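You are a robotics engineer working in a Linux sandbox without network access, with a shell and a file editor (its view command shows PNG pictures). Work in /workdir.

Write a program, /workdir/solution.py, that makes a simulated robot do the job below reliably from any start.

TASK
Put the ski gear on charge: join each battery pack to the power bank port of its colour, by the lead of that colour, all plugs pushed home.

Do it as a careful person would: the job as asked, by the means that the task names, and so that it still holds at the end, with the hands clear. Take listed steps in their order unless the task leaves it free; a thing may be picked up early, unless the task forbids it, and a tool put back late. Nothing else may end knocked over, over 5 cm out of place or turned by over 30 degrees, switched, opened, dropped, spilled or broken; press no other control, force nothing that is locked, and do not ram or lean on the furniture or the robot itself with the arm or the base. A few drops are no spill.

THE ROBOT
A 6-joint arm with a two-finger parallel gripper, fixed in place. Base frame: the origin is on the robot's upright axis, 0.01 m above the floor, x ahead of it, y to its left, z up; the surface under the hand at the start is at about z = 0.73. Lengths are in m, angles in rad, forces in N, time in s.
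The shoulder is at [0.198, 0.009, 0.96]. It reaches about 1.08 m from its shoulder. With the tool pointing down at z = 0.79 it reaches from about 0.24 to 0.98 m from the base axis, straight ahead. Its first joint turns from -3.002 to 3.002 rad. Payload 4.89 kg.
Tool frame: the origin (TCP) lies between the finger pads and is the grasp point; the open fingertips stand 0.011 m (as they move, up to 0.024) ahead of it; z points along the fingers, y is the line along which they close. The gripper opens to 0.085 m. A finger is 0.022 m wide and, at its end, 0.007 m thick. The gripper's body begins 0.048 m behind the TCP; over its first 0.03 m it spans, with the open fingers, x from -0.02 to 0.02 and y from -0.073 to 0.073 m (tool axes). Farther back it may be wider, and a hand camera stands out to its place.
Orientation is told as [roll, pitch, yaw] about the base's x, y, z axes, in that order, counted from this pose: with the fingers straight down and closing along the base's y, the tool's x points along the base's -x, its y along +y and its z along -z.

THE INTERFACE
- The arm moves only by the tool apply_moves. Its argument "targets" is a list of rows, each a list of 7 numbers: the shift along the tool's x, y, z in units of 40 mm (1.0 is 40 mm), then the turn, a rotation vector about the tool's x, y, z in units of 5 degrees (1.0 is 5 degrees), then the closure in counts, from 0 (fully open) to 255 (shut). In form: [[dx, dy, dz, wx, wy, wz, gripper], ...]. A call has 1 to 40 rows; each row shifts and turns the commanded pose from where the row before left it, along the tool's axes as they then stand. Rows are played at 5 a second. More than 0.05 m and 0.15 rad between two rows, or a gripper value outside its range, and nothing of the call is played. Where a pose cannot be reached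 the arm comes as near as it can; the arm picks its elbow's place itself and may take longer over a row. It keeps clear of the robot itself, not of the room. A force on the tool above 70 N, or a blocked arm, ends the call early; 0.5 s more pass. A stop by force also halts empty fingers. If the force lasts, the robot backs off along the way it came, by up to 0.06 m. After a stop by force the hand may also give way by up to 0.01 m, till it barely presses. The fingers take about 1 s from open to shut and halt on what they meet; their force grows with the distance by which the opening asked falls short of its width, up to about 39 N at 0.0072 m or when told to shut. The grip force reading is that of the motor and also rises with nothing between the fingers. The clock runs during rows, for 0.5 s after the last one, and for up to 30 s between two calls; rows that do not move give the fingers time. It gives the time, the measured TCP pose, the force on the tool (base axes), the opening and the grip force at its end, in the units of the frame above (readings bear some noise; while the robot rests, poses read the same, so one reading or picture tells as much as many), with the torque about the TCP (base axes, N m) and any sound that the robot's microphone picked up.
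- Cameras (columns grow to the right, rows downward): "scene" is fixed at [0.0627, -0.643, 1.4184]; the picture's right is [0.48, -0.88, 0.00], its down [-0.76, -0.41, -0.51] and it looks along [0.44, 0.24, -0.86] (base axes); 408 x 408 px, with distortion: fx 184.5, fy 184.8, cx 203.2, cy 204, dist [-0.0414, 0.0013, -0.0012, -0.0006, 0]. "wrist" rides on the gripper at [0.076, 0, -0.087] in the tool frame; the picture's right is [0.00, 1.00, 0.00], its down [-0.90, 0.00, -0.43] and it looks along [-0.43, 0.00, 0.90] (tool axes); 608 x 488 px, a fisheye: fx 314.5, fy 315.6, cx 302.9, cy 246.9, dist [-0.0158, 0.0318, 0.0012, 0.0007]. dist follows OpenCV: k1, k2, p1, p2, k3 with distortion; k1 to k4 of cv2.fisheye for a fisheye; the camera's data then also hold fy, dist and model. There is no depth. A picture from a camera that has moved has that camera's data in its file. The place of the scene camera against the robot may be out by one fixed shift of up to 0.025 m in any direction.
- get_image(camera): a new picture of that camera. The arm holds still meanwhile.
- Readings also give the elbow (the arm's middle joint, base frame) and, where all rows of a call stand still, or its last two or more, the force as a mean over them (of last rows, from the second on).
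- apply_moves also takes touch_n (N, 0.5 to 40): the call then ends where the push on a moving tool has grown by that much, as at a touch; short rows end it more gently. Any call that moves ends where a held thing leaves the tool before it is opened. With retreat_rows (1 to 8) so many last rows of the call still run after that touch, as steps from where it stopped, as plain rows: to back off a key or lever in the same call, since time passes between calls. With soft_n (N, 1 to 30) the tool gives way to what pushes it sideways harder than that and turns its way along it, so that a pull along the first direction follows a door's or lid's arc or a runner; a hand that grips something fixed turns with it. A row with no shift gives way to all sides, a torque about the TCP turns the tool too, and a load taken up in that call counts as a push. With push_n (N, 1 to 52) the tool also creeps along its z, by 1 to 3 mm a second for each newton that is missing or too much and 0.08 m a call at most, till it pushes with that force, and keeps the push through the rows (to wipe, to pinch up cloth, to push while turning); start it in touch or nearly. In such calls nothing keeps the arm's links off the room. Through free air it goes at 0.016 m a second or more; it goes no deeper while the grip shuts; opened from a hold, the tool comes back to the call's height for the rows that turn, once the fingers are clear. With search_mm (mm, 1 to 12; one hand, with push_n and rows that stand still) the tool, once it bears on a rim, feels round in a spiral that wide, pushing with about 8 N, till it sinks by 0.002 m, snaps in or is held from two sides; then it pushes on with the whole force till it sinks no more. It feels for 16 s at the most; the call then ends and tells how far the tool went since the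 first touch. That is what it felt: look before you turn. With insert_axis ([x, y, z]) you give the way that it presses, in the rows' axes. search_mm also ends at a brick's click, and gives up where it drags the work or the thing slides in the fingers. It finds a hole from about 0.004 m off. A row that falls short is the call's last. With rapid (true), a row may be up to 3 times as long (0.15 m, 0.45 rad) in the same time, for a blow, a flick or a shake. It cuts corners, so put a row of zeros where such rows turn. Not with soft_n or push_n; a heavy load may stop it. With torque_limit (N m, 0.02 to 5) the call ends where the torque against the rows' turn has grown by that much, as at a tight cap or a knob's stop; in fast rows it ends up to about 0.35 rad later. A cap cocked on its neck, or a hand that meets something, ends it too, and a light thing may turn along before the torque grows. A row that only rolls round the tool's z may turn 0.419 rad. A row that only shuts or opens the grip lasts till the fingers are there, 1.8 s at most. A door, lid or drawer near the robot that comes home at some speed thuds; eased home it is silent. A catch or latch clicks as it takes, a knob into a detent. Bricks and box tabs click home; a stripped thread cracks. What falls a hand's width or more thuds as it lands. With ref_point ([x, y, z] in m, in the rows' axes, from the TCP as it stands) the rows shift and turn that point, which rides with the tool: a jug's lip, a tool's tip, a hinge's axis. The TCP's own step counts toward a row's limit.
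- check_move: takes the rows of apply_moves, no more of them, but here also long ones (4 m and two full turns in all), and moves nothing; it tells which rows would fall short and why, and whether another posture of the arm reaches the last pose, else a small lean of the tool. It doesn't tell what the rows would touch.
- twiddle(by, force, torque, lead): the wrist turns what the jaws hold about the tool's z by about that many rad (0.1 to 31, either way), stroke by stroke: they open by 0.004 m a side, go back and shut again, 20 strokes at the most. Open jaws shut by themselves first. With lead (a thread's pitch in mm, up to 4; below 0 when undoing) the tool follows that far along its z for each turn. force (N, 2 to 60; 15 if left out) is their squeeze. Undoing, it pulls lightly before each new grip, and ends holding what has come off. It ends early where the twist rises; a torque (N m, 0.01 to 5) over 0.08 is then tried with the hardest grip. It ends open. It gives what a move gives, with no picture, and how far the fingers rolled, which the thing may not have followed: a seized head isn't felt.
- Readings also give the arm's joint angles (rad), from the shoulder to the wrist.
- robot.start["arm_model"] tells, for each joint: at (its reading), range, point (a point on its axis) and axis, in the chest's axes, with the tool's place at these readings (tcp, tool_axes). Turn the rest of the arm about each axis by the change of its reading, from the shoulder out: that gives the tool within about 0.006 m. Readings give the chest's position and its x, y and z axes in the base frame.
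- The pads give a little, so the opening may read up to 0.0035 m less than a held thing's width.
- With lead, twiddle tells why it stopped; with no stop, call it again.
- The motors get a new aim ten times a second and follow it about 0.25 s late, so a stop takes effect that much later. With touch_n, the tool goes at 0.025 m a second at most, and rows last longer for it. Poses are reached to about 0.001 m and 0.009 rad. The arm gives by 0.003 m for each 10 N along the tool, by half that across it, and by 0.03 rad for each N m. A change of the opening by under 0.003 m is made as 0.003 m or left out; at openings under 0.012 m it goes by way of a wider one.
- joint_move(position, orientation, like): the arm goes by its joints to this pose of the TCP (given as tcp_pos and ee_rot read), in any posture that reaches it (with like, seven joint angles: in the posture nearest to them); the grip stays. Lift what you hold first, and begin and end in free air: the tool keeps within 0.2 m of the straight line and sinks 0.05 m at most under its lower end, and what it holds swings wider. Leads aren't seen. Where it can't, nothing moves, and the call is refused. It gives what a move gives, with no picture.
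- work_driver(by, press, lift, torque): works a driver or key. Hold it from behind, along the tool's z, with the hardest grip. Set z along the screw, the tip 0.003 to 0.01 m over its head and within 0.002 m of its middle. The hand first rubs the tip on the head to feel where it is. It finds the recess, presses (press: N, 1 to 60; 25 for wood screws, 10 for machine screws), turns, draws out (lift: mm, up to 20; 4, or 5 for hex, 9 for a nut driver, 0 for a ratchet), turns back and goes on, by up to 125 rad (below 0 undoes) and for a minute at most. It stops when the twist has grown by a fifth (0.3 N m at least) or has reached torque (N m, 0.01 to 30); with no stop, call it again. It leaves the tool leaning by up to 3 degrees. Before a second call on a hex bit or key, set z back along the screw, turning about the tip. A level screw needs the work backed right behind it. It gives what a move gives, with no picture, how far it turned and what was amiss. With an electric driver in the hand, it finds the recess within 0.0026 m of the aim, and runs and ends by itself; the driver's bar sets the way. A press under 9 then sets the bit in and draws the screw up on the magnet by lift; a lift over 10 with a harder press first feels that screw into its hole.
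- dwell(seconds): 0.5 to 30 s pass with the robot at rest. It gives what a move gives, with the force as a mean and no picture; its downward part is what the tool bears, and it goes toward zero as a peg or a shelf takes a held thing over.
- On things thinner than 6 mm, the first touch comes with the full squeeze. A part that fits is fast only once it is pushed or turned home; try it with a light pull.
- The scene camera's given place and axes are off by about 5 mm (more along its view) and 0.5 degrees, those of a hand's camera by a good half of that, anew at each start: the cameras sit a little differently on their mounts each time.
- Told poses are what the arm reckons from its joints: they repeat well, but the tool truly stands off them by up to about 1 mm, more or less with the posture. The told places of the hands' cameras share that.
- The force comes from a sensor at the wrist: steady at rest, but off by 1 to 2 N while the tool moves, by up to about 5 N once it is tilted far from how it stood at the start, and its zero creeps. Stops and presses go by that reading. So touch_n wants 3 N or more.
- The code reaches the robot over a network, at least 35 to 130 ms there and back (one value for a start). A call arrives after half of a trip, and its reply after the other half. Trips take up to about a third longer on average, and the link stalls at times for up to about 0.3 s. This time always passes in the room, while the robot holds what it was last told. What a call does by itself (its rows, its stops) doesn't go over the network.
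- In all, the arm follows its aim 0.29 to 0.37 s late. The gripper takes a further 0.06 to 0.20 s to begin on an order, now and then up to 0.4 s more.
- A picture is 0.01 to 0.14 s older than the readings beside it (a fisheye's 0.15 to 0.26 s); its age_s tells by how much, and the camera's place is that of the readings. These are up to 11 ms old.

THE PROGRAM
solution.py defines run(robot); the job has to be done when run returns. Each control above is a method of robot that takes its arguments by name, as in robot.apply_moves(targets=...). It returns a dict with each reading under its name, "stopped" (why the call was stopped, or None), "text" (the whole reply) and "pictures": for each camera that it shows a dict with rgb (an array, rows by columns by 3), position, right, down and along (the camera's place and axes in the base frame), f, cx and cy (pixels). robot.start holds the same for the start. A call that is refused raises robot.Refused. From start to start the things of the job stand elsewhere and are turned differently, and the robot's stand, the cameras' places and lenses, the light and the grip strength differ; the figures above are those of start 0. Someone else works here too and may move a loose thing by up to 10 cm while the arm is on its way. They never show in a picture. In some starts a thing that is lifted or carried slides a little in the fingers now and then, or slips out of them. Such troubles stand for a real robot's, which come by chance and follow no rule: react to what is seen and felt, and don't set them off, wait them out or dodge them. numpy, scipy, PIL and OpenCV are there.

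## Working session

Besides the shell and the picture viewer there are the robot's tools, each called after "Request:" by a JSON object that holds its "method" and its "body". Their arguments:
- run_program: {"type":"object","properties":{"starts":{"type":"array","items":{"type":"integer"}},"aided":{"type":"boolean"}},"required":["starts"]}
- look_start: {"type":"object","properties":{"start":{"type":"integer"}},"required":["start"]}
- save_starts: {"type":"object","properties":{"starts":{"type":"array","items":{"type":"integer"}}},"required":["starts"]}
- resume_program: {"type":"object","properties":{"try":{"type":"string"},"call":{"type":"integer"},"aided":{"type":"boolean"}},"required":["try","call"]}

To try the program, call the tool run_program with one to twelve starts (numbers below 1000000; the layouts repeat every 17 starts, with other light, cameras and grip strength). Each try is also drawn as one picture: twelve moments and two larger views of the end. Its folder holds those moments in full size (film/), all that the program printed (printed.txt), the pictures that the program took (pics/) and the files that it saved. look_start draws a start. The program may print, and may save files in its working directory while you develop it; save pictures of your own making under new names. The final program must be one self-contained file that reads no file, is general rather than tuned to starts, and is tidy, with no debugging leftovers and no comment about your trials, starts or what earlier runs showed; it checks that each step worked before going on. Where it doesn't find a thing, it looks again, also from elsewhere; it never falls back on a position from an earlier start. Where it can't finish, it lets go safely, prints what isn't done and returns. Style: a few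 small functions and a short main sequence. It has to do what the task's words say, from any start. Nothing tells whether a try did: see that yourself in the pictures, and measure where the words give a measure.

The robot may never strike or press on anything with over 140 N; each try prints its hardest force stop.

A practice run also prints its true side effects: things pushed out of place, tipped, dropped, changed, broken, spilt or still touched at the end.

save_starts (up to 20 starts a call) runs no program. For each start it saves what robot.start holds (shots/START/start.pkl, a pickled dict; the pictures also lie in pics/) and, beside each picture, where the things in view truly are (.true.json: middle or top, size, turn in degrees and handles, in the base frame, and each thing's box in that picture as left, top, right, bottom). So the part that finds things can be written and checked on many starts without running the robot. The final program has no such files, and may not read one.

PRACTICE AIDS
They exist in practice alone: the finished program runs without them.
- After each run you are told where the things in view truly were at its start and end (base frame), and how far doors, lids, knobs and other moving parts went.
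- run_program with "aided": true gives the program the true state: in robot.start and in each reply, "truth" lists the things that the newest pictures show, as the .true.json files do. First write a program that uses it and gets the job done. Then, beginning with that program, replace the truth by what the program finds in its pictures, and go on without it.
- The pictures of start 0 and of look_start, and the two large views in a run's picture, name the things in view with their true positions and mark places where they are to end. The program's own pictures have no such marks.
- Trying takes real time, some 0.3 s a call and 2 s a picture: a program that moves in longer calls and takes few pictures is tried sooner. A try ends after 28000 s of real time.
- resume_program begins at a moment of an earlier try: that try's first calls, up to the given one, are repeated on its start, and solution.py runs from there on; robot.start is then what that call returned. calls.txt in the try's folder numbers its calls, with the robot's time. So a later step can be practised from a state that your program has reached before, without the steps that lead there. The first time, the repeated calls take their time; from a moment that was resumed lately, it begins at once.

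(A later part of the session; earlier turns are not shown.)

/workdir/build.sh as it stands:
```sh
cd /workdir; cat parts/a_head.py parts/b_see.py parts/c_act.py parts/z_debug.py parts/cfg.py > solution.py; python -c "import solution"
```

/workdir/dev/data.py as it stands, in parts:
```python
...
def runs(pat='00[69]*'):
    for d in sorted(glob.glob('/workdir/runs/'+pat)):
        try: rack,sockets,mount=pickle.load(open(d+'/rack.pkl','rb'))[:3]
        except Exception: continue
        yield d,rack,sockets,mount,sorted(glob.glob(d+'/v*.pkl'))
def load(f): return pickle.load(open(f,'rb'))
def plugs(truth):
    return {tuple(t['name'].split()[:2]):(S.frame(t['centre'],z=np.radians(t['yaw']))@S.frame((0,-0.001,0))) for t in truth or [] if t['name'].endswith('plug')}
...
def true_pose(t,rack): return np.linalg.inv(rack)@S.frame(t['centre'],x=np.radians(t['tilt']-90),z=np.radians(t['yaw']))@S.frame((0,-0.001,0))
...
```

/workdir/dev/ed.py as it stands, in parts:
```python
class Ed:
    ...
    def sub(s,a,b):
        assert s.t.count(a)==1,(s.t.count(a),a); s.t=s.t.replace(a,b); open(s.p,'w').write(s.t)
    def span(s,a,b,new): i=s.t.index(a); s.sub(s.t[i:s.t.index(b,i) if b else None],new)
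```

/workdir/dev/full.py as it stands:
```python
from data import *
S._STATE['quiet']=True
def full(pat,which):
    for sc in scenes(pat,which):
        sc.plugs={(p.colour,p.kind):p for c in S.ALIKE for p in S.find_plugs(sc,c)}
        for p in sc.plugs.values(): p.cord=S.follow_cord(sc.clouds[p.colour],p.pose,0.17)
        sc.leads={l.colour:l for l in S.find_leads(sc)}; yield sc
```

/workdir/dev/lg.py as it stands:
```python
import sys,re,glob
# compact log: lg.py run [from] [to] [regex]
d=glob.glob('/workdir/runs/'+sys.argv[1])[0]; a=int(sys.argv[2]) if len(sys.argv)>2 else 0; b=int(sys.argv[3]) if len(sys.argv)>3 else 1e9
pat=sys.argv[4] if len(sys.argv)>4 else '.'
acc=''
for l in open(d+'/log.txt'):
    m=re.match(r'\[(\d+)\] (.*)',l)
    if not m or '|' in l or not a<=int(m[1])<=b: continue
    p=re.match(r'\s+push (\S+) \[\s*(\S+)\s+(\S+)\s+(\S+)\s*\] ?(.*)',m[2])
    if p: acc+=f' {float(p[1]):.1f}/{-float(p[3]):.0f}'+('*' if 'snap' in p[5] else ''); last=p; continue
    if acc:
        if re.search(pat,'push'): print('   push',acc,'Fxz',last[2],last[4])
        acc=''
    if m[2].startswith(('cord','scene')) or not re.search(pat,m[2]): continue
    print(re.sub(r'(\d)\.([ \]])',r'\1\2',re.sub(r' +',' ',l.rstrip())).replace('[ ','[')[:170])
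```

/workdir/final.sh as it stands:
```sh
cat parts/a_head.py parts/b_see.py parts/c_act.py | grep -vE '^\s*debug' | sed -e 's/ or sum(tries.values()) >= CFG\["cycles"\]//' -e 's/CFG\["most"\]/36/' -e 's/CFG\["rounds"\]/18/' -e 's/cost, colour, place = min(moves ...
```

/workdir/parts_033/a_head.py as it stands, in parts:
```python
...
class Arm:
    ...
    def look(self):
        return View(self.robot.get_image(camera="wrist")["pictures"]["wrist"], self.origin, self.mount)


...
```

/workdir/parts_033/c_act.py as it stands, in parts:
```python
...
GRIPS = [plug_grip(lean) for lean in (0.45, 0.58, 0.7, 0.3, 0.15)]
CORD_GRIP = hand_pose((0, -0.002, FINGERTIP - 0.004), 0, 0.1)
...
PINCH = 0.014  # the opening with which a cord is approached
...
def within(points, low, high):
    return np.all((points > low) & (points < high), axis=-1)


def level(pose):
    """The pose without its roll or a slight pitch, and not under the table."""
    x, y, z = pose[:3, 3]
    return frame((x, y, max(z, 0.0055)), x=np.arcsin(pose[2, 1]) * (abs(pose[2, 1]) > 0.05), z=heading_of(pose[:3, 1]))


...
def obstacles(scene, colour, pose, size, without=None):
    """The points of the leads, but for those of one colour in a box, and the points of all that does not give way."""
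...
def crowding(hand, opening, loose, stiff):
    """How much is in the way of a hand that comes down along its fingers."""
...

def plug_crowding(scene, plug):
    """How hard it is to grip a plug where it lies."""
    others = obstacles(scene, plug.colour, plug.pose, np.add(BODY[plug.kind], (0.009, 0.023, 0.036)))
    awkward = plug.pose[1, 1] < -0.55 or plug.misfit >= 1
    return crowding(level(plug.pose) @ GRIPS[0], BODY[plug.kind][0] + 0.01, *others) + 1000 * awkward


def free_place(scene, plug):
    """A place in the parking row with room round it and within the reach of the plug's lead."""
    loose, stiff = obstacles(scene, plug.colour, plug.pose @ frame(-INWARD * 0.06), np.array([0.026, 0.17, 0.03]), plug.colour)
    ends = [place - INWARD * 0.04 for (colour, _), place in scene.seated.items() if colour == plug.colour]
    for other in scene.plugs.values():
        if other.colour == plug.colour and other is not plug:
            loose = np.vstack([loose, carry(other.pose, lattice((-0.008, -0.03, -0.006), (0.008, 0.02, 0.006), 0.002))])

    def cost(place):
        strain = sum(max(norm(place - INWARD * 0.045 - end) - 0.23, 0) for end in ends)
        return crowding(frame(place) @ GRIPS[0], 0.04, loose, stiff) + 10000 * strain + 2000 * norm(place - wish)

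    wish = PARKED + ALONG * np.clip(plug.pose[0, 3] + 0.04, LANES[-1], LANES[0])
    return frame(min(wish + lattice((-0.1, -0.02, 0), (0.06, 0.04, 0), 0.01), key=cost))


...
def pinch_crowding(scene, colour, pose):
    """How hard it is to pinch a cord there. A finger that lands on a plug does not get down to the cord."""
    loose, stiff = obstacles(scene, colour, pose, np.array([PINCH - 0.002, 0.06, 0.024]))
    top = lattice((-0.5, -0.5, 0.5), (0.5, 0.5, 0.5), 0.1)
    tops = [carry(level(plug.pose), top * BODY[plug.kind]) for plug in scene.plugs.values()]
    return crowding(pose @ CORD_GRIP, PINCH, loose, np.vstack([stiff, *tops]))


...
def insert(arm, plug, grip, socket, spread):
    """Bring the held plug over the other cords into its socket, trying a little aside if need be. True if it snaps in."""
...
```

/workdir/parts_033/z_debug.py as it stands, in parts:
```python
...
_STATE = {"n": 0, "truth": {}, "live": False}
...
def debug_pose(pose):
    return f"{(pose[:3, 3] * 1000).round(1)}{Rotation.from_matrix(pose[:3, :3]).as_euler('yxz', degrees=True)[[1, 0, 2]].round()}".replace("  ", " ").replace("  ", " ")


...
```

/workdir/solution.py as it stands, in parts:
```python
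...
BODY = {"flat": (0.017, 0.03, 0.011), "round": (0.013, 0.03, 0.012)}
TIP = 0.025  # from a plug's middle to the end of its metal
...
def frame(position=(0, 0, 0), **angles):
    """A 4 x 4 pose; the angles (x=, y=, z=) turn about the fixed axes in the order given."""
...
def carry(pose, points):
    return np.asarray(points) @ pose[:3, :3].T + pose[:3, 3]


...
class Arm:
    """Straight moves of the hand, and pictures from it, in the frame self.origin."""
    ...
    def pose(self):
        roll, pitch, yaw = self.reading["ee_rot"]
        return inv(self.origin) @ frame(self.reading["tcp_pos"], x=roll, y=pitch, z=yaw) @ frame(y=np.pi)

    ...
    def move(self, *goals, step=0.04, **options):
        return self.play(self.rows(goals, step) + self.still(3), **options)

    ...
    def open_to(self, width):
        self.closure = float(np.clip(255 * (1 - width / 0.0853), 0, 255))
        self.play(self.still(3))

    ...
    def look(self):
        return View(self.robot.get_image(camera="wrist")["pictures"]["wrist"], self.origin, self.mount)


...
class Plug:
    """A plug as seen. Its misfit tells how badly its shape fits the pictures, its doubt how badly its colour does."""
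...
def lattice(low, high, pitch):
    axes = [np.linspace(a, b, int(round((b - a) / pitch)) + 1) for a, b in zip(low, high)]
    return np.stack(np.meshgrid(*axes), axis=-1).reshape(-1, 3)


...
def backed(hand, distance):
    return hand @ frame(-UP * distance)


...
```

```bash
cd /workdir/runs/033_start142; ls; ls pics | grep wrist.png | head -60 | tr '\n' ' '; sed -n '44,125p' calls.txt | awk '{printf "%s:%s:%s ", $1,$2,substr($4,1,1)}'; cat ../../parts/x4.py; cd ../../dev; python3 lg.py 026_start35 82 100 . | cut -c1-220
```

```text
calls.txt
film
film.png
pics
printed.txt
solution.py
000_wrist.png 001_wrist.png 005_wrist.png 007_wrist.png 010_wrist.png 012_wrist.png 015_wrist.png 017_wrist.png 020_wrist.png 022_wrist.png 025_wrist.png 027_wrist.png 029_wrist.png 032_wrist.png 035_wrist.png 037_wrist.png 039_wrist.png 042_wrist.png 044_wrist.png 047_wrist.png 049_wrist.png 051_wrist.png 054_wrist.png 080_wrist.png 082_wrist.png 084_wrist.png 087_wrist.png 089_wrist.png 091_wrist.png 094_wrist.png 096_wrist.png 098_wrist.png 1000_wrist.png 1002_wrist.png 1004_wrist.png 1006_wrist.png 1008_wrist.png 100_wrist.png 1011_wrist.png 1013_wrist.png 1015_wrist.png 1017_wrist.png 1019_wrist.png 1021_wrist.png 1023_wrist.png 1026_wrist.png 1028_wrist.png 1030_wrist.png 1032_wrist.png 1035_wrist.png 1037_wrist.png 1039_wrist.png 103_wrist.png 1042_wrist.png 1044_wrist.png 1046_wrist.png 1048_wrist.png 1050_wrist.png 1052_wrist.png 1054_wrist.png 44:56.6:g 45:63.2:c 46:66.3:a 47:70.2:a 48:74.0:a 49:75.7:a 50:77.2:a 51:78.8:a 52:80.3:a 53:82.2:a 54:90.9:a 55:99.7:a 56:108.4:a 57:112.7:a 58:114.2:a 59:120.2:a 60:124.1:a 61:124.2:g 62:126.4:a 63:126.5:g 64:129.1:a 65:129.2:g 66:131.7:a 67:131.8:g 68:134.6:a 69:134.7:g 70:137.3:a 71:137.4:g 72:139.8:a 73:139.9:g 74:142.1:a 75:142.2:g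 76:144.3:a 77:144.4:g 78:146.4:a 79:146.5:g 80:148.5:a 81:148.6:g 82:150.6:a 83:150.7:g 84:152.7:a 85:152.8:g 86:158.6:c 87:161.9:a 88:165.8:a 89:169.6:a 90:171.5:a 91:173.4:a 92:182.2:a 93:190.9:a 94:199.6:a 95:204.3:a 96:206.1:a 97:212.0:a 98:215.9:a 99:216.0:g 100:218.2:a 101:218.3:g 102:220.9:a 103:221.0:g 104:223.7:a 105:223.7:g 106:226.5:a 107:226.6:g 108:229.0:a 109:229.1:g 110:231.5:a 111:231.6:g 112:233.8:a 113:233.9:g 114:236.1:a 115:236.2:g 116:238.2:a 117:238.3:g 118:240.2:a 119:240.3:g 120:242.1:a 121:242.2:g 122:244.2:a 123:244.3:g 124:250.4:c 125:253.9:a 

def _run(robot):
    arm = Arm(robot)
    arm.origin, sockets, arm.mount = _pickle.load(open("/workdir/runs/026_start35/rack.pkl", "rb"))
    arm.closure = 255.0
    pinch = frame((-0.0588, -0.2529, 0.0032), z=np.radians(-65))
    lead = Lead("red", [], frame((-0.0912, -0.0911, 0), z=np.radians(9)), None, False)
    route = lift_route(lead, pinch, frame((-0.14, PARKED[1], 0)), np.pi / 2, 0)[1:]
    for i in range(12):
        if i: arm.move(*route[-5:-1][::-1], step=0.005, touch_n=6)
        arm.move(*route[-5 if i else -2:], step=0.005, touch_n=6)
        arm.look()
        print(i, arm.reading["gripper_width"], arm.sounds, [debug_true(arm, Plug("red", k, frame((arm.pose @ inv(CORD_GRIP))[:3, 3]))) for k in BODY])
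        if not arm.holding: break
[84] bend red 3.278 54.58
[84] bend orange -2.394 23.02
[84] bend yellow 3.729 52.02
[84] bend green 3.944 56.29
[84] bend blue 5.226 49.74
[84] astray 10 [('red', 4, '[-91.2 -91.1 0 ][0 0 9]', -139), ('yellow', 142, '[-5.4 -74.5 0 ][0 0 11]', 0), ('green', 150, '[188.6 -133.5 0 ][0 0 -40]', 180), ('blue', 49
[84] shift red lead -139 4
[84] route 0 [-58.8 -252.9 3.2][0 0 -65] round
[88] down [-0.09 0.19 -4.77] False [0.54 0.65 -0.8 ]
[89] bottom [0.01 -0.55 -1.06] [0.91 -0.12 4.3 ]
[92] pinched 0.0024 [-60.58 -254.38 24.32]
[97] HEARD thud, thud
```

```bash
cd /workdir/runs/033_start142; ls pics | sed 's/_.*//' | sort -nu | head -110 | tr '\n' ' '; ls pics | grep -c scene; sed -n '124,290p' calls.txt | awk '$4=="check_move"{printf "%s:%s ", $1,$2}'; python3 - <<'E'
import cv2,glob,numpy as np,json
fs=sorted(glob.glob('pics/*_wrist.png'),key=lambda f:int(f[5:].split('_')[0]))
print(open(fs[12].replace('.png','.json')).read()[:200])
ims=[]
for k in range(6):
    g=fs[10+13*k:23+13*k]; f=g[2]
    im=cv2.resize(cv2.imread(f)[:360],None,fx=.7,fy=.7,interpolation=cv2.INTER_AREA); cv2.putText(im,f,(5,15),0,.5,(255,255,255),2); ims.append(im)
cv2.imwrite('/workdir/dev/a.png',np.vstack([np.hstack(ims[:3]),np.hstack(ims[3:])]))
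E
```

```text
000 001 005 007 010 012 015 017 020 022 025 027 029 032 035 037 039 042 044 047 049 051 054 080 082 084 087 089 091 094 096 098 100 103 105 107 126 128 130 133 135 137 139 141 144 146 148 150 152 172 174 176 178 180 183 185 187 189 191 193 195 197 216 218 220 223 225 227 229 231 233 235 237 239 242 261 263 265 267 269 271 273 276 278 280 282 284 286 288 290 292 295 297 299 301 310 318 338 340 342 344 346 348 350 360 367 387 389 391 393 2
124:250.4 164:345.3 204:439.1 259:555.8 260:555.9 261:556.0 262:556.1 263:556.2 264:556.3 271:570.4 272:570.5 {"position": [0.4308, -0.5905, 1.0597], "right": [0.9919, -0.1265, 0.0051], "down": [-0.1238, -0.9612, 0.2462], "along": [-0.0262, -0.2448, -0.9692], "f": 314.5, "cx": 302.9, "cy": 246.9, "fy": 315.6,
```

View /workdir/dev/a.png

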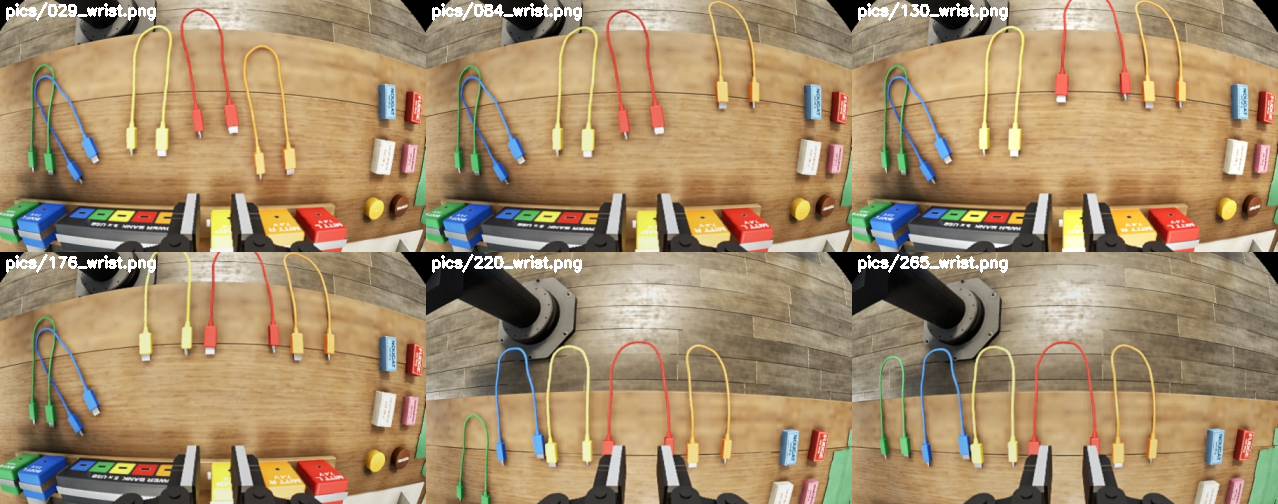

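```bash
cd /workdir/runs/033_start142; cat > /workdir/dev/up.py <<'E'
# up.py run first last : one picture (middle station) of each scan between two calls of an unaided run
import cv2,glob,numpy as np,json,sys
d='/workdir/runs/'+sys.argv[1]
fs=sorted(glob.glob(d+'/pics/*_wrist.png'),key=lambda f:int(f.split('/')[-1].split('_')[0]))[1:]
calls=[int(l.split()[0]) for l in open(d+'/calls.txt') if 'get_image' in l]
J=[json.load(open(f[:-3]+'json')) for f in fs]; ref=J[11]
sel=[(c,f) for c,f,j in zip(calls,fs,J) if np.linalg.norm(np.subtract(j['position'],ref['position']))<.055 and np.dot(j['along'],ref['along'])>.98 and int(sys.argv[2])<=c<=int(sys.argv[3])]
print(len(fs),len(calls),[c for c,f in sel]); ims=[]
for c,f in sel[:12]:
    im=cv2.resize(cv2.imread(f)[:330],None,fx=.6,fy=.6,interpolation=cv2.INTER_AREA); cv2.putText(im,str(c),(5,15),0,.5,(255,255,255),2); ims.append(im)
while len(ims)%3: ims.append(ims[0]*0)
cv2.imwrite('/workdir/dev/a.png',np.vstack([np.hstack(ims[i:i+3]) for i in range(0,len(ims),3)]))
E
python3 /workdir/dev/up.py 033_start142 380 760
```

```text
425 425 [396, 422, 468, 516, 558, 577, 588, 607, 618, 637, 648, 667, 678, 697, 708, 727, 738]
```

View /workdir/dev/a.png

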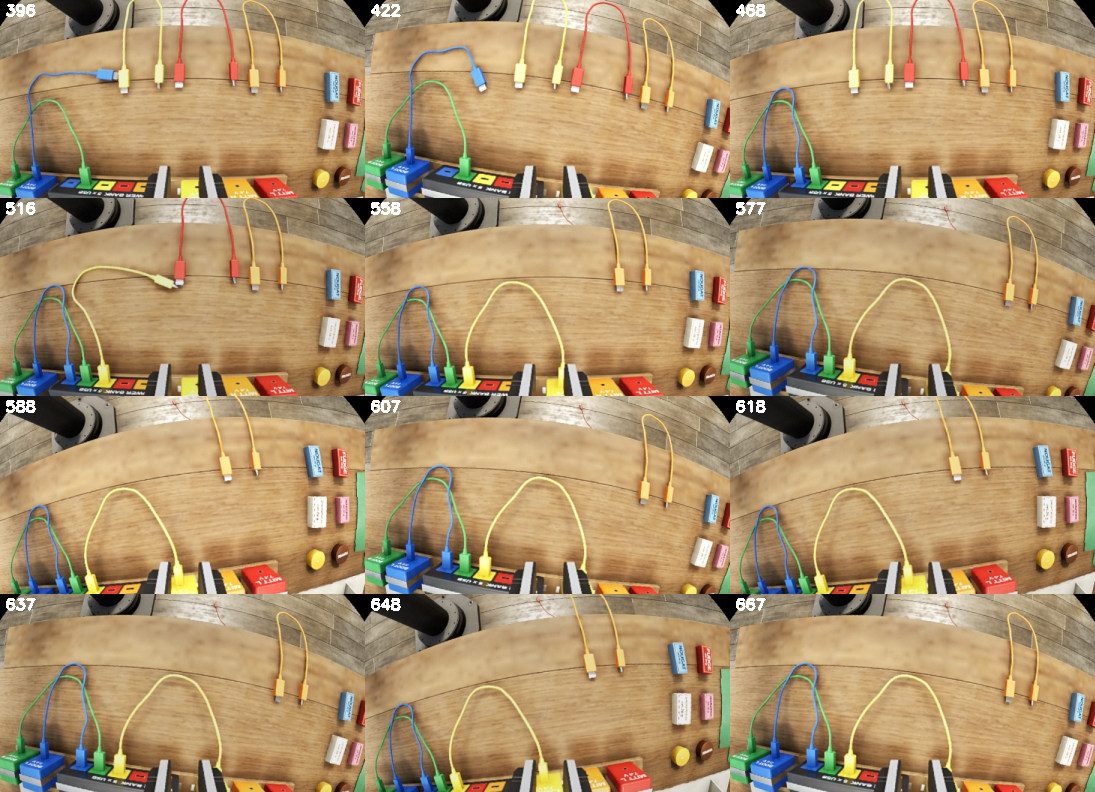

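```bash
cd /workdir/runs/033_start142; sed -n '518,548p' calls.txt | awk '{printf "%s:%s:%s ", $1,$2,substr($4,1,1)}'; python3 - <<'E'
import cv2,glob,numpy as np
fs=sorted(glob.glob('pics/*_wrist.png'),key=lambda f:int(f.split('/')[-1].split('_')[0]))[1:]
calls=[int(l.split()[0]) for l in open('calls.txt') if 'get_image' in l]
sel=[f for c,f in zip(calls,fs) if 523<c<548]; print(sel)
cv2.imwrite('/workdir/dev/a.png',np.hstack([cv2.imread(f)[:420] for f in sel[:2]]))
E
```

```text
518:1002.5:g 519:1004.7:a 520:1004.8:g 521:1010.3:c 522:1010.6:c 523:1010.7:c 524:1010.8:c 525:1010.9:c 526:1011.0:c 527:1014.3:a 528:1018.0:a 529:1018.1:g 530:1021.9:a 531:1023.9:a 532:1025.6:a 533:1025.7:c 534:1032.8:a 535:1032.9:g 536:1038.7:a 537:1040.3:a 538:1041.4:a 539:1042.5:a 540:1043.7:a 541:1044.8:a 542:1045.9:a 543:1047.0:a 544:1048.2:a 545:1049.3:a 546:1050.4:a 547:1051.5:a 548:1053.3:a ['pics/584_wrist.png', 'pics/590_wrist.png']
```

View /workdir/dev/a.png

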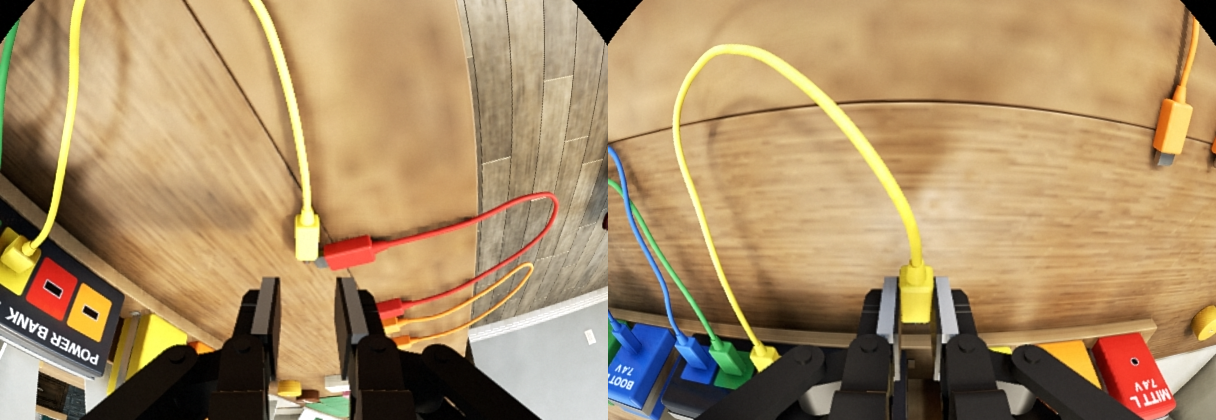

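```bash
cd /workdir; sh build.sh; cat >> solution.py <<'E'

def _run(robot):
    arm = Arm(robot)
    def tell(w):
        arm.look()
        print(w, arm.reading["tcp_pos"], arm.reading["contact_force"], arm.reading["gripper_width"], arm.reading["stopped"], arm.sounds, [(_STATE["truth"].get(n) or {}).get(k) for n in ("red flat plug","yellow round plug") for k in ("centre","tilt")])
    arm.closure = 255 * (1 - 0.023 / 0.0853)
    tell("down")
    arm.move(backed(arm.pose, -0.0035), step=0.002); tell("bottom")
    arm.open_to(0); tell("shut")
    arm.move(backed(arm.pose, 0.06), step=0.005, touch_n=10); tell("up")
E
```

```text
(no output)
```

Request:
{"method": "resume_program", "body": {"try": "033_start142", "call": 530, "aided": true}}

```text
start 142: the program ran to its end; ended at 1030 s after 8 calls; force stops 0; side effects: gear lead yellow dc is still touched; picture: runs/034_start142/film.png
truly, at the start (base frame, m): red charging lead middle [0.43, -0.494, 0.751]; red flat plug middle [0.456, -0.592, 0.754], turned -179.0 degrees; red round plug middle [0.41, -0.594, 0.754], turned -179.0 degrees; orange charging lead middle [0.509, -0.563, 0.751]; orange flat plug middle [0.534, -0.662, 0.754], turned -179.0 degrees; orange round plug middle [0.488, -0.663, 0.754], turned -179.0 degrees; yellow charging lead middle [0.352, -0.51, 0.751]; yellow flat plug middle [0.356, -0.611, 0.754], turned 169.0 degrees; yellow round plug middle [0.311, -0.603, 0.754], turned 169.0 degrees; blue charging lead middle [0.177, -0.531, 0.752]; blue flat plug middle [0.237, -0.605, 0.754], turned -162.0 degrees; blue round plug middle [0.197, -0.637, 0.754], turned -155.0 degrees; green charging lead middle [0.146, -0.511, 0.751]; green flat plug middle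 [0.146, -0.613, 0.754], turned 170.0 degrees; green round plug middle [0.102, -0.602, 0.754], turned 168.0 degrees; carousel post middle [-0.127, -0.689, 0.828], turned 173.0 degrees
truly, at the end (base frame, m): red charging lead middle [0.486, -0.452, 0.746]; red flat plug middle [0.432, -0.546, 0.754], turned -10.0 degrees; red round plug middle [0.52, -0.552, 0.754], turned -5.0 degrees; orange charging lead middle [0.589, -0.469, 0.744]; orange flat plug middle [0.554, -0.565, 0.754], turned -4.0 degrees; orange round plug middle [0.608, -0.567, 0.754], turned -8.0 degrees; yellow charging lead middle [0.282, -0.558, 0.783]; yellow flat plug middle [0.289, -0.689, 0.793], turned -7.0 degrees; yellow round plug middle [0.382, -0.548, 0.808], turned 59.0 degrees; blue charging lead middle [0.189, -0.582, 0.772]; blue flat plug middle [0.222, -0.681, 0.793], turned 172.0 degrees; blue round plug middle [0.14, -0.67, 0.793], turned 173.0 degrees; green charging lead middle [0.175, -0.589, 0.773]; green flat plug middle [0.255, -0.685, 0.793], turned 173.0 degrees; green round plug middle [0.076, -0.662, 0.793], turned 173.0 degrees; nougat middle [0.729, -0.583, 0.758], turned -94.0 degrees
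down [0.3946, -0.5547, 0.7785] [-0.6, -0.6, 0.7] 0.0228 None  [[0.432, -0.546, 0.754], 90, [0.405, -0.561, 0.754], 90]
bottom [0.396, -0.5558, 0.7755] [-0.6, -1.1, 0.1] 0.0228 None  [[0.432, -0.546, 0.754], 90, [0.405, -0.561, 0.754], 90]
shut [0.396, -0.5558, 0.7756] [-0.1, -1.0, 0.5] 0.0128 None  [[0.432, -0.546, 0.754], 90, [0.404, -0.562, 0.754], 90]
up [0.3739, -0.5425, 0.8287] [-0.2, -0.7, -0.1] 0.0128 None  [[0.432, -0.546, 0.754], 90, [0.382, -0.548, 0.808], 90]
```

```bash
cd /workdir; sh build.sh; cat >> solution.py <<'E'

def _run(robot):
    print({k:v for k,v in robot.start.items() if k in ("tcp_pos","contact_force","heard","gripper_width","stopped")})
    arm = Arm(robot)
    def tell(w):
        arm.look()
        print(w, arm.reading["tcp_pos"], arm.reading["contact_force"], arm.reading["gripper_width"], arm.sounds, [(_STATE["truth"].get(n) or {}).get(k) for n in ("red flat plug","yellow round plug") for k in ("centre","tilt")])
    arm.closure = 255
    tell("start")
    for i in range(3):
        arm.move(backed(arm.pose, 0.02), step=0.005, touch_n=10); tell("up")
E
```

```text
(no output)
```

Request:
{"method": "resume_program", "body": {"try": "033_start142", "call": 532, "aided": true}}

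```text
start 142: the program ran to its end; ended at 1033 s after 8 calls; force stops 0; side effects: gear lead red usb on the floor; gear lead red dc on the floor; gear lead yellow dc is still touched; picture: runs/035_start142/film.png
truly, at the start (base frame, m): red charging lead middle [0.43, -0.494, 0.751]; red flat plug middle [0.456, -0.592, 0.754], turned -179.0 degrees; red round plug middle [0.41, -0.594, 0.754], turned -179.0 degrees; orange charging lead middle [0.509, -0.563, 0.751]; orange flat plug middle [0.534, -0.662, 0.754], turned -179.0 degrees; orange round plug middle [0.488, -0.663, 0.754], turned -179.0 degrees; yellow charging lead middle [0.352, -0.51, 0.751]; yellow flat plug middle [0.356, -0.611, 0.754], turned 169.0 degrees; yellow round plug middle [0.311, -0.603, 0.754], turned 169.0 degrees; blue charging lead middle [0.177, -0.531, 0.752]; blue flat plug middle [0.237, -0.605, 0.754], turned -162.0 degrees; blue round plug middle [0.197, -0.637, 0.754], turned -155.0 degrees; green charging lead middle [0.146, -0.511, 0.751]; green flat plug middle [0.146, -0.613, 0.754], turned 170.0 degrees; green round plug middle [0.102, -0.602, 0.754], turned 168.0 degrees; carousel post middle [-0.127, -0.689, 0.828], turned 173.0 degrees
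truly, at the end (base frame, m): red charging lead middle [0.614, -0.198, 0.011]; red round plug middle [0.575, -0.032, 0.014], turned 11.0 degrees; orange charging lead middle [0.589, -0.469, 0.744]; orange flat plug middle [0.554, -0.565, 0.754], turned -4.0 degrees; orange round plug middle [0.608, -0.567, 0.754], turned -8.0 degrees; yellow charging lead middle [0.282, -0.558, 0.783]; yellow flat plug middle [0.289, -0.689, 0.793], turned -7.0 degrees; yellow round plug middle [0.382, -0.547, 0.808], turned 58.0 degrees; blue charging lead middle [0.189, -0.582, 0.772]; blue flat plug middle [0.222, -0.681, 0.793], turned 172.0 degrees; blue round plug middle [0.14, -0.67, 0.793], turned 173.0 degrees; green charging lead middle [0.175, -0.589, 0.773]; green flat plug middle [0.255, -0.685, 0.793], turned 173.0 degrees; green round plug middle [0.076, -0.662, 0.793], turned 173.0 degrees; nougat middle [0.729, -0.583, 0.758], turned -94.0 degrees; shortbread middle [0.717, -0.677, 0.758], turned -100.0 degrees
{'stopped': None, 'tcp_pos': [0.3971, -0.556, 0.7756], 'contact_force': [-0.2, -0.9, 2.8], 'gripper_width': 0.0132}
start [0.3971, -0.556, 0.7756] [-0.2, -0.9, 2.8] 0.0132  [[0.602, -0.369, 0.014], 90, [0.404, -0.561, 0.754], 90]
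up [0.3894, -0.5509, 0.7931] [-0.4, -1.4, -0.3] 0.0132  [[0.602, -0.369, 0.014], 90, [0.397, -0.556, 0.772], 90]
up [0.3828, -0.5464, 0.8102] [-0.5, -0.6, -0.2] 0.0132  [[0.602, -0.369, 0.014], 90, [0.39, -0.552, 0.789], 90]
up [0.3748, -0.5418, 0.8285] [-0.1, -1.0, 0.5] 0.0132  [[0.602, -0.369, 0.014], 90, [0.382, -0.547, 0.808], 90]
```

```bash
cd /workdir; python3 - <<'E'
import sys; sys.path.insert(0,'dev')
from ed import Ed
c=Ed('parts/c_act.py')
c.span('def plug_crowding','def free_place','''def nips(hand, opening, plugs):
    """Whether the fingers might catch the edge of one of these plugs, which could send it flying."""
    reach = np.array([0.012, opening / 2 + 0.006, 0.04])
    block = lattice((-0.011, -0.018, -0.002), (0.011, TIP + 0.003, 0.006), 0.002)
    return any(within(carry(inv(hand) @ level(plug.pose), block), -reach, reach).any() for plug in plugs)


def plug_crowding(scene, plug):
    """How hard it is to grip a plug where it lies."""
    hand, opening = level(plug.pose) @ GRIPS[0], BODY[plug.kind][0] + 0.01
    others = obstacles(scene, plug.colour, plug.pose, np.add(BODY[plug.kind], (0.009, 0.023, 0.036)))
    risky = nips(hand, opening, [other for other in scene.plugs.values() if other is not plug])
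    awkward = plug.pose[1, 1] < -0.55 or plug.misfit >= 1
    return crowding(hand, opening, *others) + 250 * risky + 1000 * awkward


''')
c.sub('''    return crowding(pose @ CORD_GRIP, PINCH, loose, np.vstack([stiff, *tops]))
''','''    risky = nips(pose @ CORD_GRIP, PINCH, scene.plugs.values())
    return crowding(pose @ CORD_GRIP, PINCH, loose, np.vstack([stiff, *tops])) + 250 * risky
''')
E
sh build.sh; cd dev; cat > np_.py <<'E'
from data import *
from solution import *
for d,rack,sockets,mount,fs in runs(sys.argv[1]):
    out=[]
    for l in open(d+'/log.txt'):
        m=re.match(r'\[(\d+)\] == (\w+) (\w+) \S+ \[(.*?)\]\[(.*?)\] crowd (\d+)',l)
        if not m: continue
        n=int(m[1]); T={tuple(t['name'].split()[:2]):true_pose(t,rack) for f in [f for f in fs if int(f[-8:-4])<=n][-7:] for t in load(f)['truth'] if t['name'].endswith('plug') and 'yaw' in t and 'tilt' in t}
        T={k:(t if t[1,1]>0 else t@frame(z=np.pi)) for k,t in T.items()}
        me=frame(np.array(m[4].split(),float)/1000,z=np.radians(float(m[5].split()[2])))
        if nips(level(me)@GRIPS[0],BODY[m[3]][0]+.01,[Plug(*k,t) for k,t in T.items() if k!=(m[2],m[3])]): out.append(f'{n}:{m[2][0]}{m[3][0]}({m[6]})')
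    print(d[-8:],*out)
E
python3 np_.py '031*'
```

```text
_start51 302:gf(37)
_start52 528:yr(38)
_start53 303:gf(116) 326:gf(29)
_start55 545:yr(73) 568:yr(0)
_start56 342:gf(0) 542:yr(144)
_start57
_start61
_start62 495:yr(163) 518:yr(0)
_start65 377:gf(117) 500:bf(72)
_start67 500:yr(23)
```

```bash
cd /workdir/dev; python3 top.py 2 .8 '031_start55:545,568' '031_start62:518' '031_start53:326'; python3 lg.py 031_start55 545 568 'shift|==' | cut -c1-150;  python3 lg.py 031_start62 495 518 'shift|==' | cut -c1-150; python3 lg.py 031_start53 303 326 'shift|==' | cut -c1-150
```

```text
[545] == yellow round 0.07657 [-74.9 -161.4 5.5][-0 2 73] crowd 73 true [-0.8 1.9 0.4][-0 2 179]
[545] shift yellow round [-74.9 -161.4 5.5][-0 2 73] to [-34.92 -165 ] crowd 73
[568] == yellow round 0.05193 [-49.8 -165.3 5.9][1 1 33] crowd 0 true [-0.4 1.7 0.1][1 1 -180]
[495] == yellow round 0.1107 [-72.2 -162.4 7.1][4 -2 73] crowd 163 true [-0.6 3 -2 ][4 -2 -180]
[495] shift yellow round [-72.2 -162.4 7.1][4 -2 73] to [-32.24 -165 ] crowd 163
[518] == yellow round 0.08406 [-49.3 -167.9 6.3][1 -3 35] crowd 0 true [-1.1 2.2 -1 ][1 -3 -179]
[303] == green flat 0.08183 [152.6 -168.6 6.5][1 -2 71] crowd 116 true [1 -1.4 -1.2][-1 2 -1]
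[303] shift green flat [152.6 -168.6 6.5][1 -2 71] to [170 -165] crowd 116
[326] == green flat 0.05674 [150.9 -168.9 6.3][2 -4 34] crowd 29 true [0.7 -0.5 -1 ][-2 4 -0]
```

View /workdir/dev/a.png

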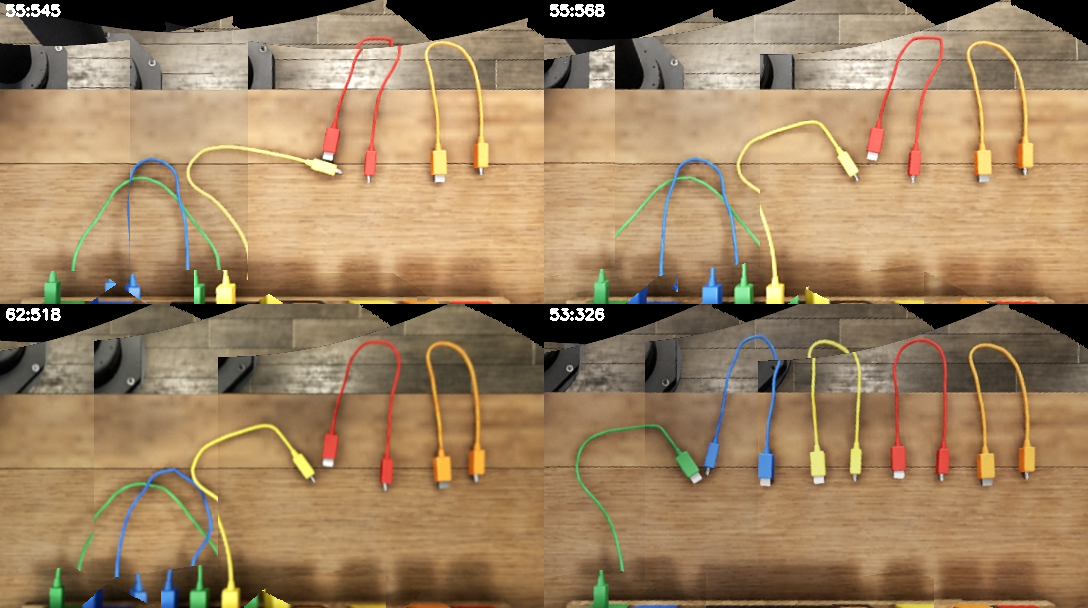

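```bash
cd /workdir; python3 - <<'E'
import sys; sys.path.insert(0,'dev')
from ed import Ed
c=Ed('parts/c_act.py')
c.span('    block = lattice((-0.011','\n\ndef plug_crowding','''    shape = np.vstack([lattice((-0.6, -0.57, 0), (0.6, 0.57, 0.5), 0.1), lattice((-0.5, 0.5, 0), (0.5, 0.9, 0.2), 0.1)])
    return any(within(carry(inv(hand) @ level(plug.pose), shape * BODY[plug.kind]), -reach, reach).any() for plug in plugs)
''')
c.sub('''        return crowding(frame(place) @ GRIPS[0], 0.04, loose, stiff) + 10000 * strain + 2000 * norm(place - wish)
''','''        hand = frame(place) @ GRIPS[0]
        tight = sum(nips(hand, opening, neighbours) for opening in (0.06, 0.08, 0.1))
        return crowding(hand, 0.04, loose, stiff) + 30 * tight + 10000 * strain + 2000 * norm(place - wish)
''')
c.sub('''    for other in scene.plugs.values():
        if other.colour == plug.colour and other is not plug:
''','''    neighbours = [other for other in scene.plugs.values() if other is not plug]
    for other in neighbours:
        if other.colour == plug.colour:
''')
E
sh build.sh; cd dev; python3 np_.py '031*' | tr '\n' ';'; cat > fpl.py <<'E'
from full import *
from solution import *
for a in sys.argv[1:]:
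    r,n,ck=a.split(':'); sc=next(full('031_start'+r,[int(n)])); p=[p for k,p in sc.plugs.items() if k[0][0]+k[1][0]==ck][0]
    print(a,debug_pose(p.pose),plug_crowding(sc,p),free_place(sc,p)[:2,3]*1000)
E
export OMP_NUM_THREADS=1; python3 fpl.py 55:545:yr 55:568:yr 62:495:yr 53:303:gf 53:326:gf & python3 fpl.py 52:407:bf 65:500:bf 57:537:bf 57:758:rr 56:342:gf; wait
```

```text
_start51 302:gf(37);_start52 528:yr(38);_start53 326:gf(29);_start55 545:yr(73);_start56 542:yr(144);_start57;_start61;_start62 495:yr(163) 518:yr(0);_start65 500:bf(72);_start67 500:yr(23);55:545:yr [ -74.9 -161.4 5.5][-0. 2. 73.] 323 [ -34.92 -145.  ]
55:568:yr [ -49.8 -165.3 5.9][ 1. 1. 33.] 0 [  -9.81 -165.  ]
62:495:yr [ -72.2 -162.4 7.1][ 4. -2. 73.] 413 [ -12.24 -165.  ]
53:303:gf [ 152.6 -168.6 6.5][ 1. -2. 71.] 116 [ 190. -175.]
53:326:gf [ 150.9 -168.9 6.3][ 2. -4. 34.] 279 [ 190. -165.]
52:407:bf [ 30. -176.8 6.1][ 3. -0. 78.] 342 [  70.01 -165.  ]
65:500:bf [ 46.5 -168.9 6.3][ 2. 2. 74.] 322 [  96.49 -165.  ]
57:537:bf [ 27.5 -178.8 5.6][ 1. -0. 78.] 263 [  67.52 -165.  ]
57:758:rr [-180.3 -176.9 5.7][ 2. 3. 85.] 100 [-140.33 -165.  ]
56:342:gf [ 140.9 -159.9 5.1][ 2. -3. 68.] 0 [ 180. -165.]
```

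```bash
cd /workdir; sh final.sh; python3 -c "import solution"; grep -cE 'debug|CFG|truth' solution.py; cp -r parts parts_036; cp solution.py solution_036.py; md5sum solution.py
```

```text
0
6f4fc71b4dd09f4bcb963eaf731a79d7  solution.py
```

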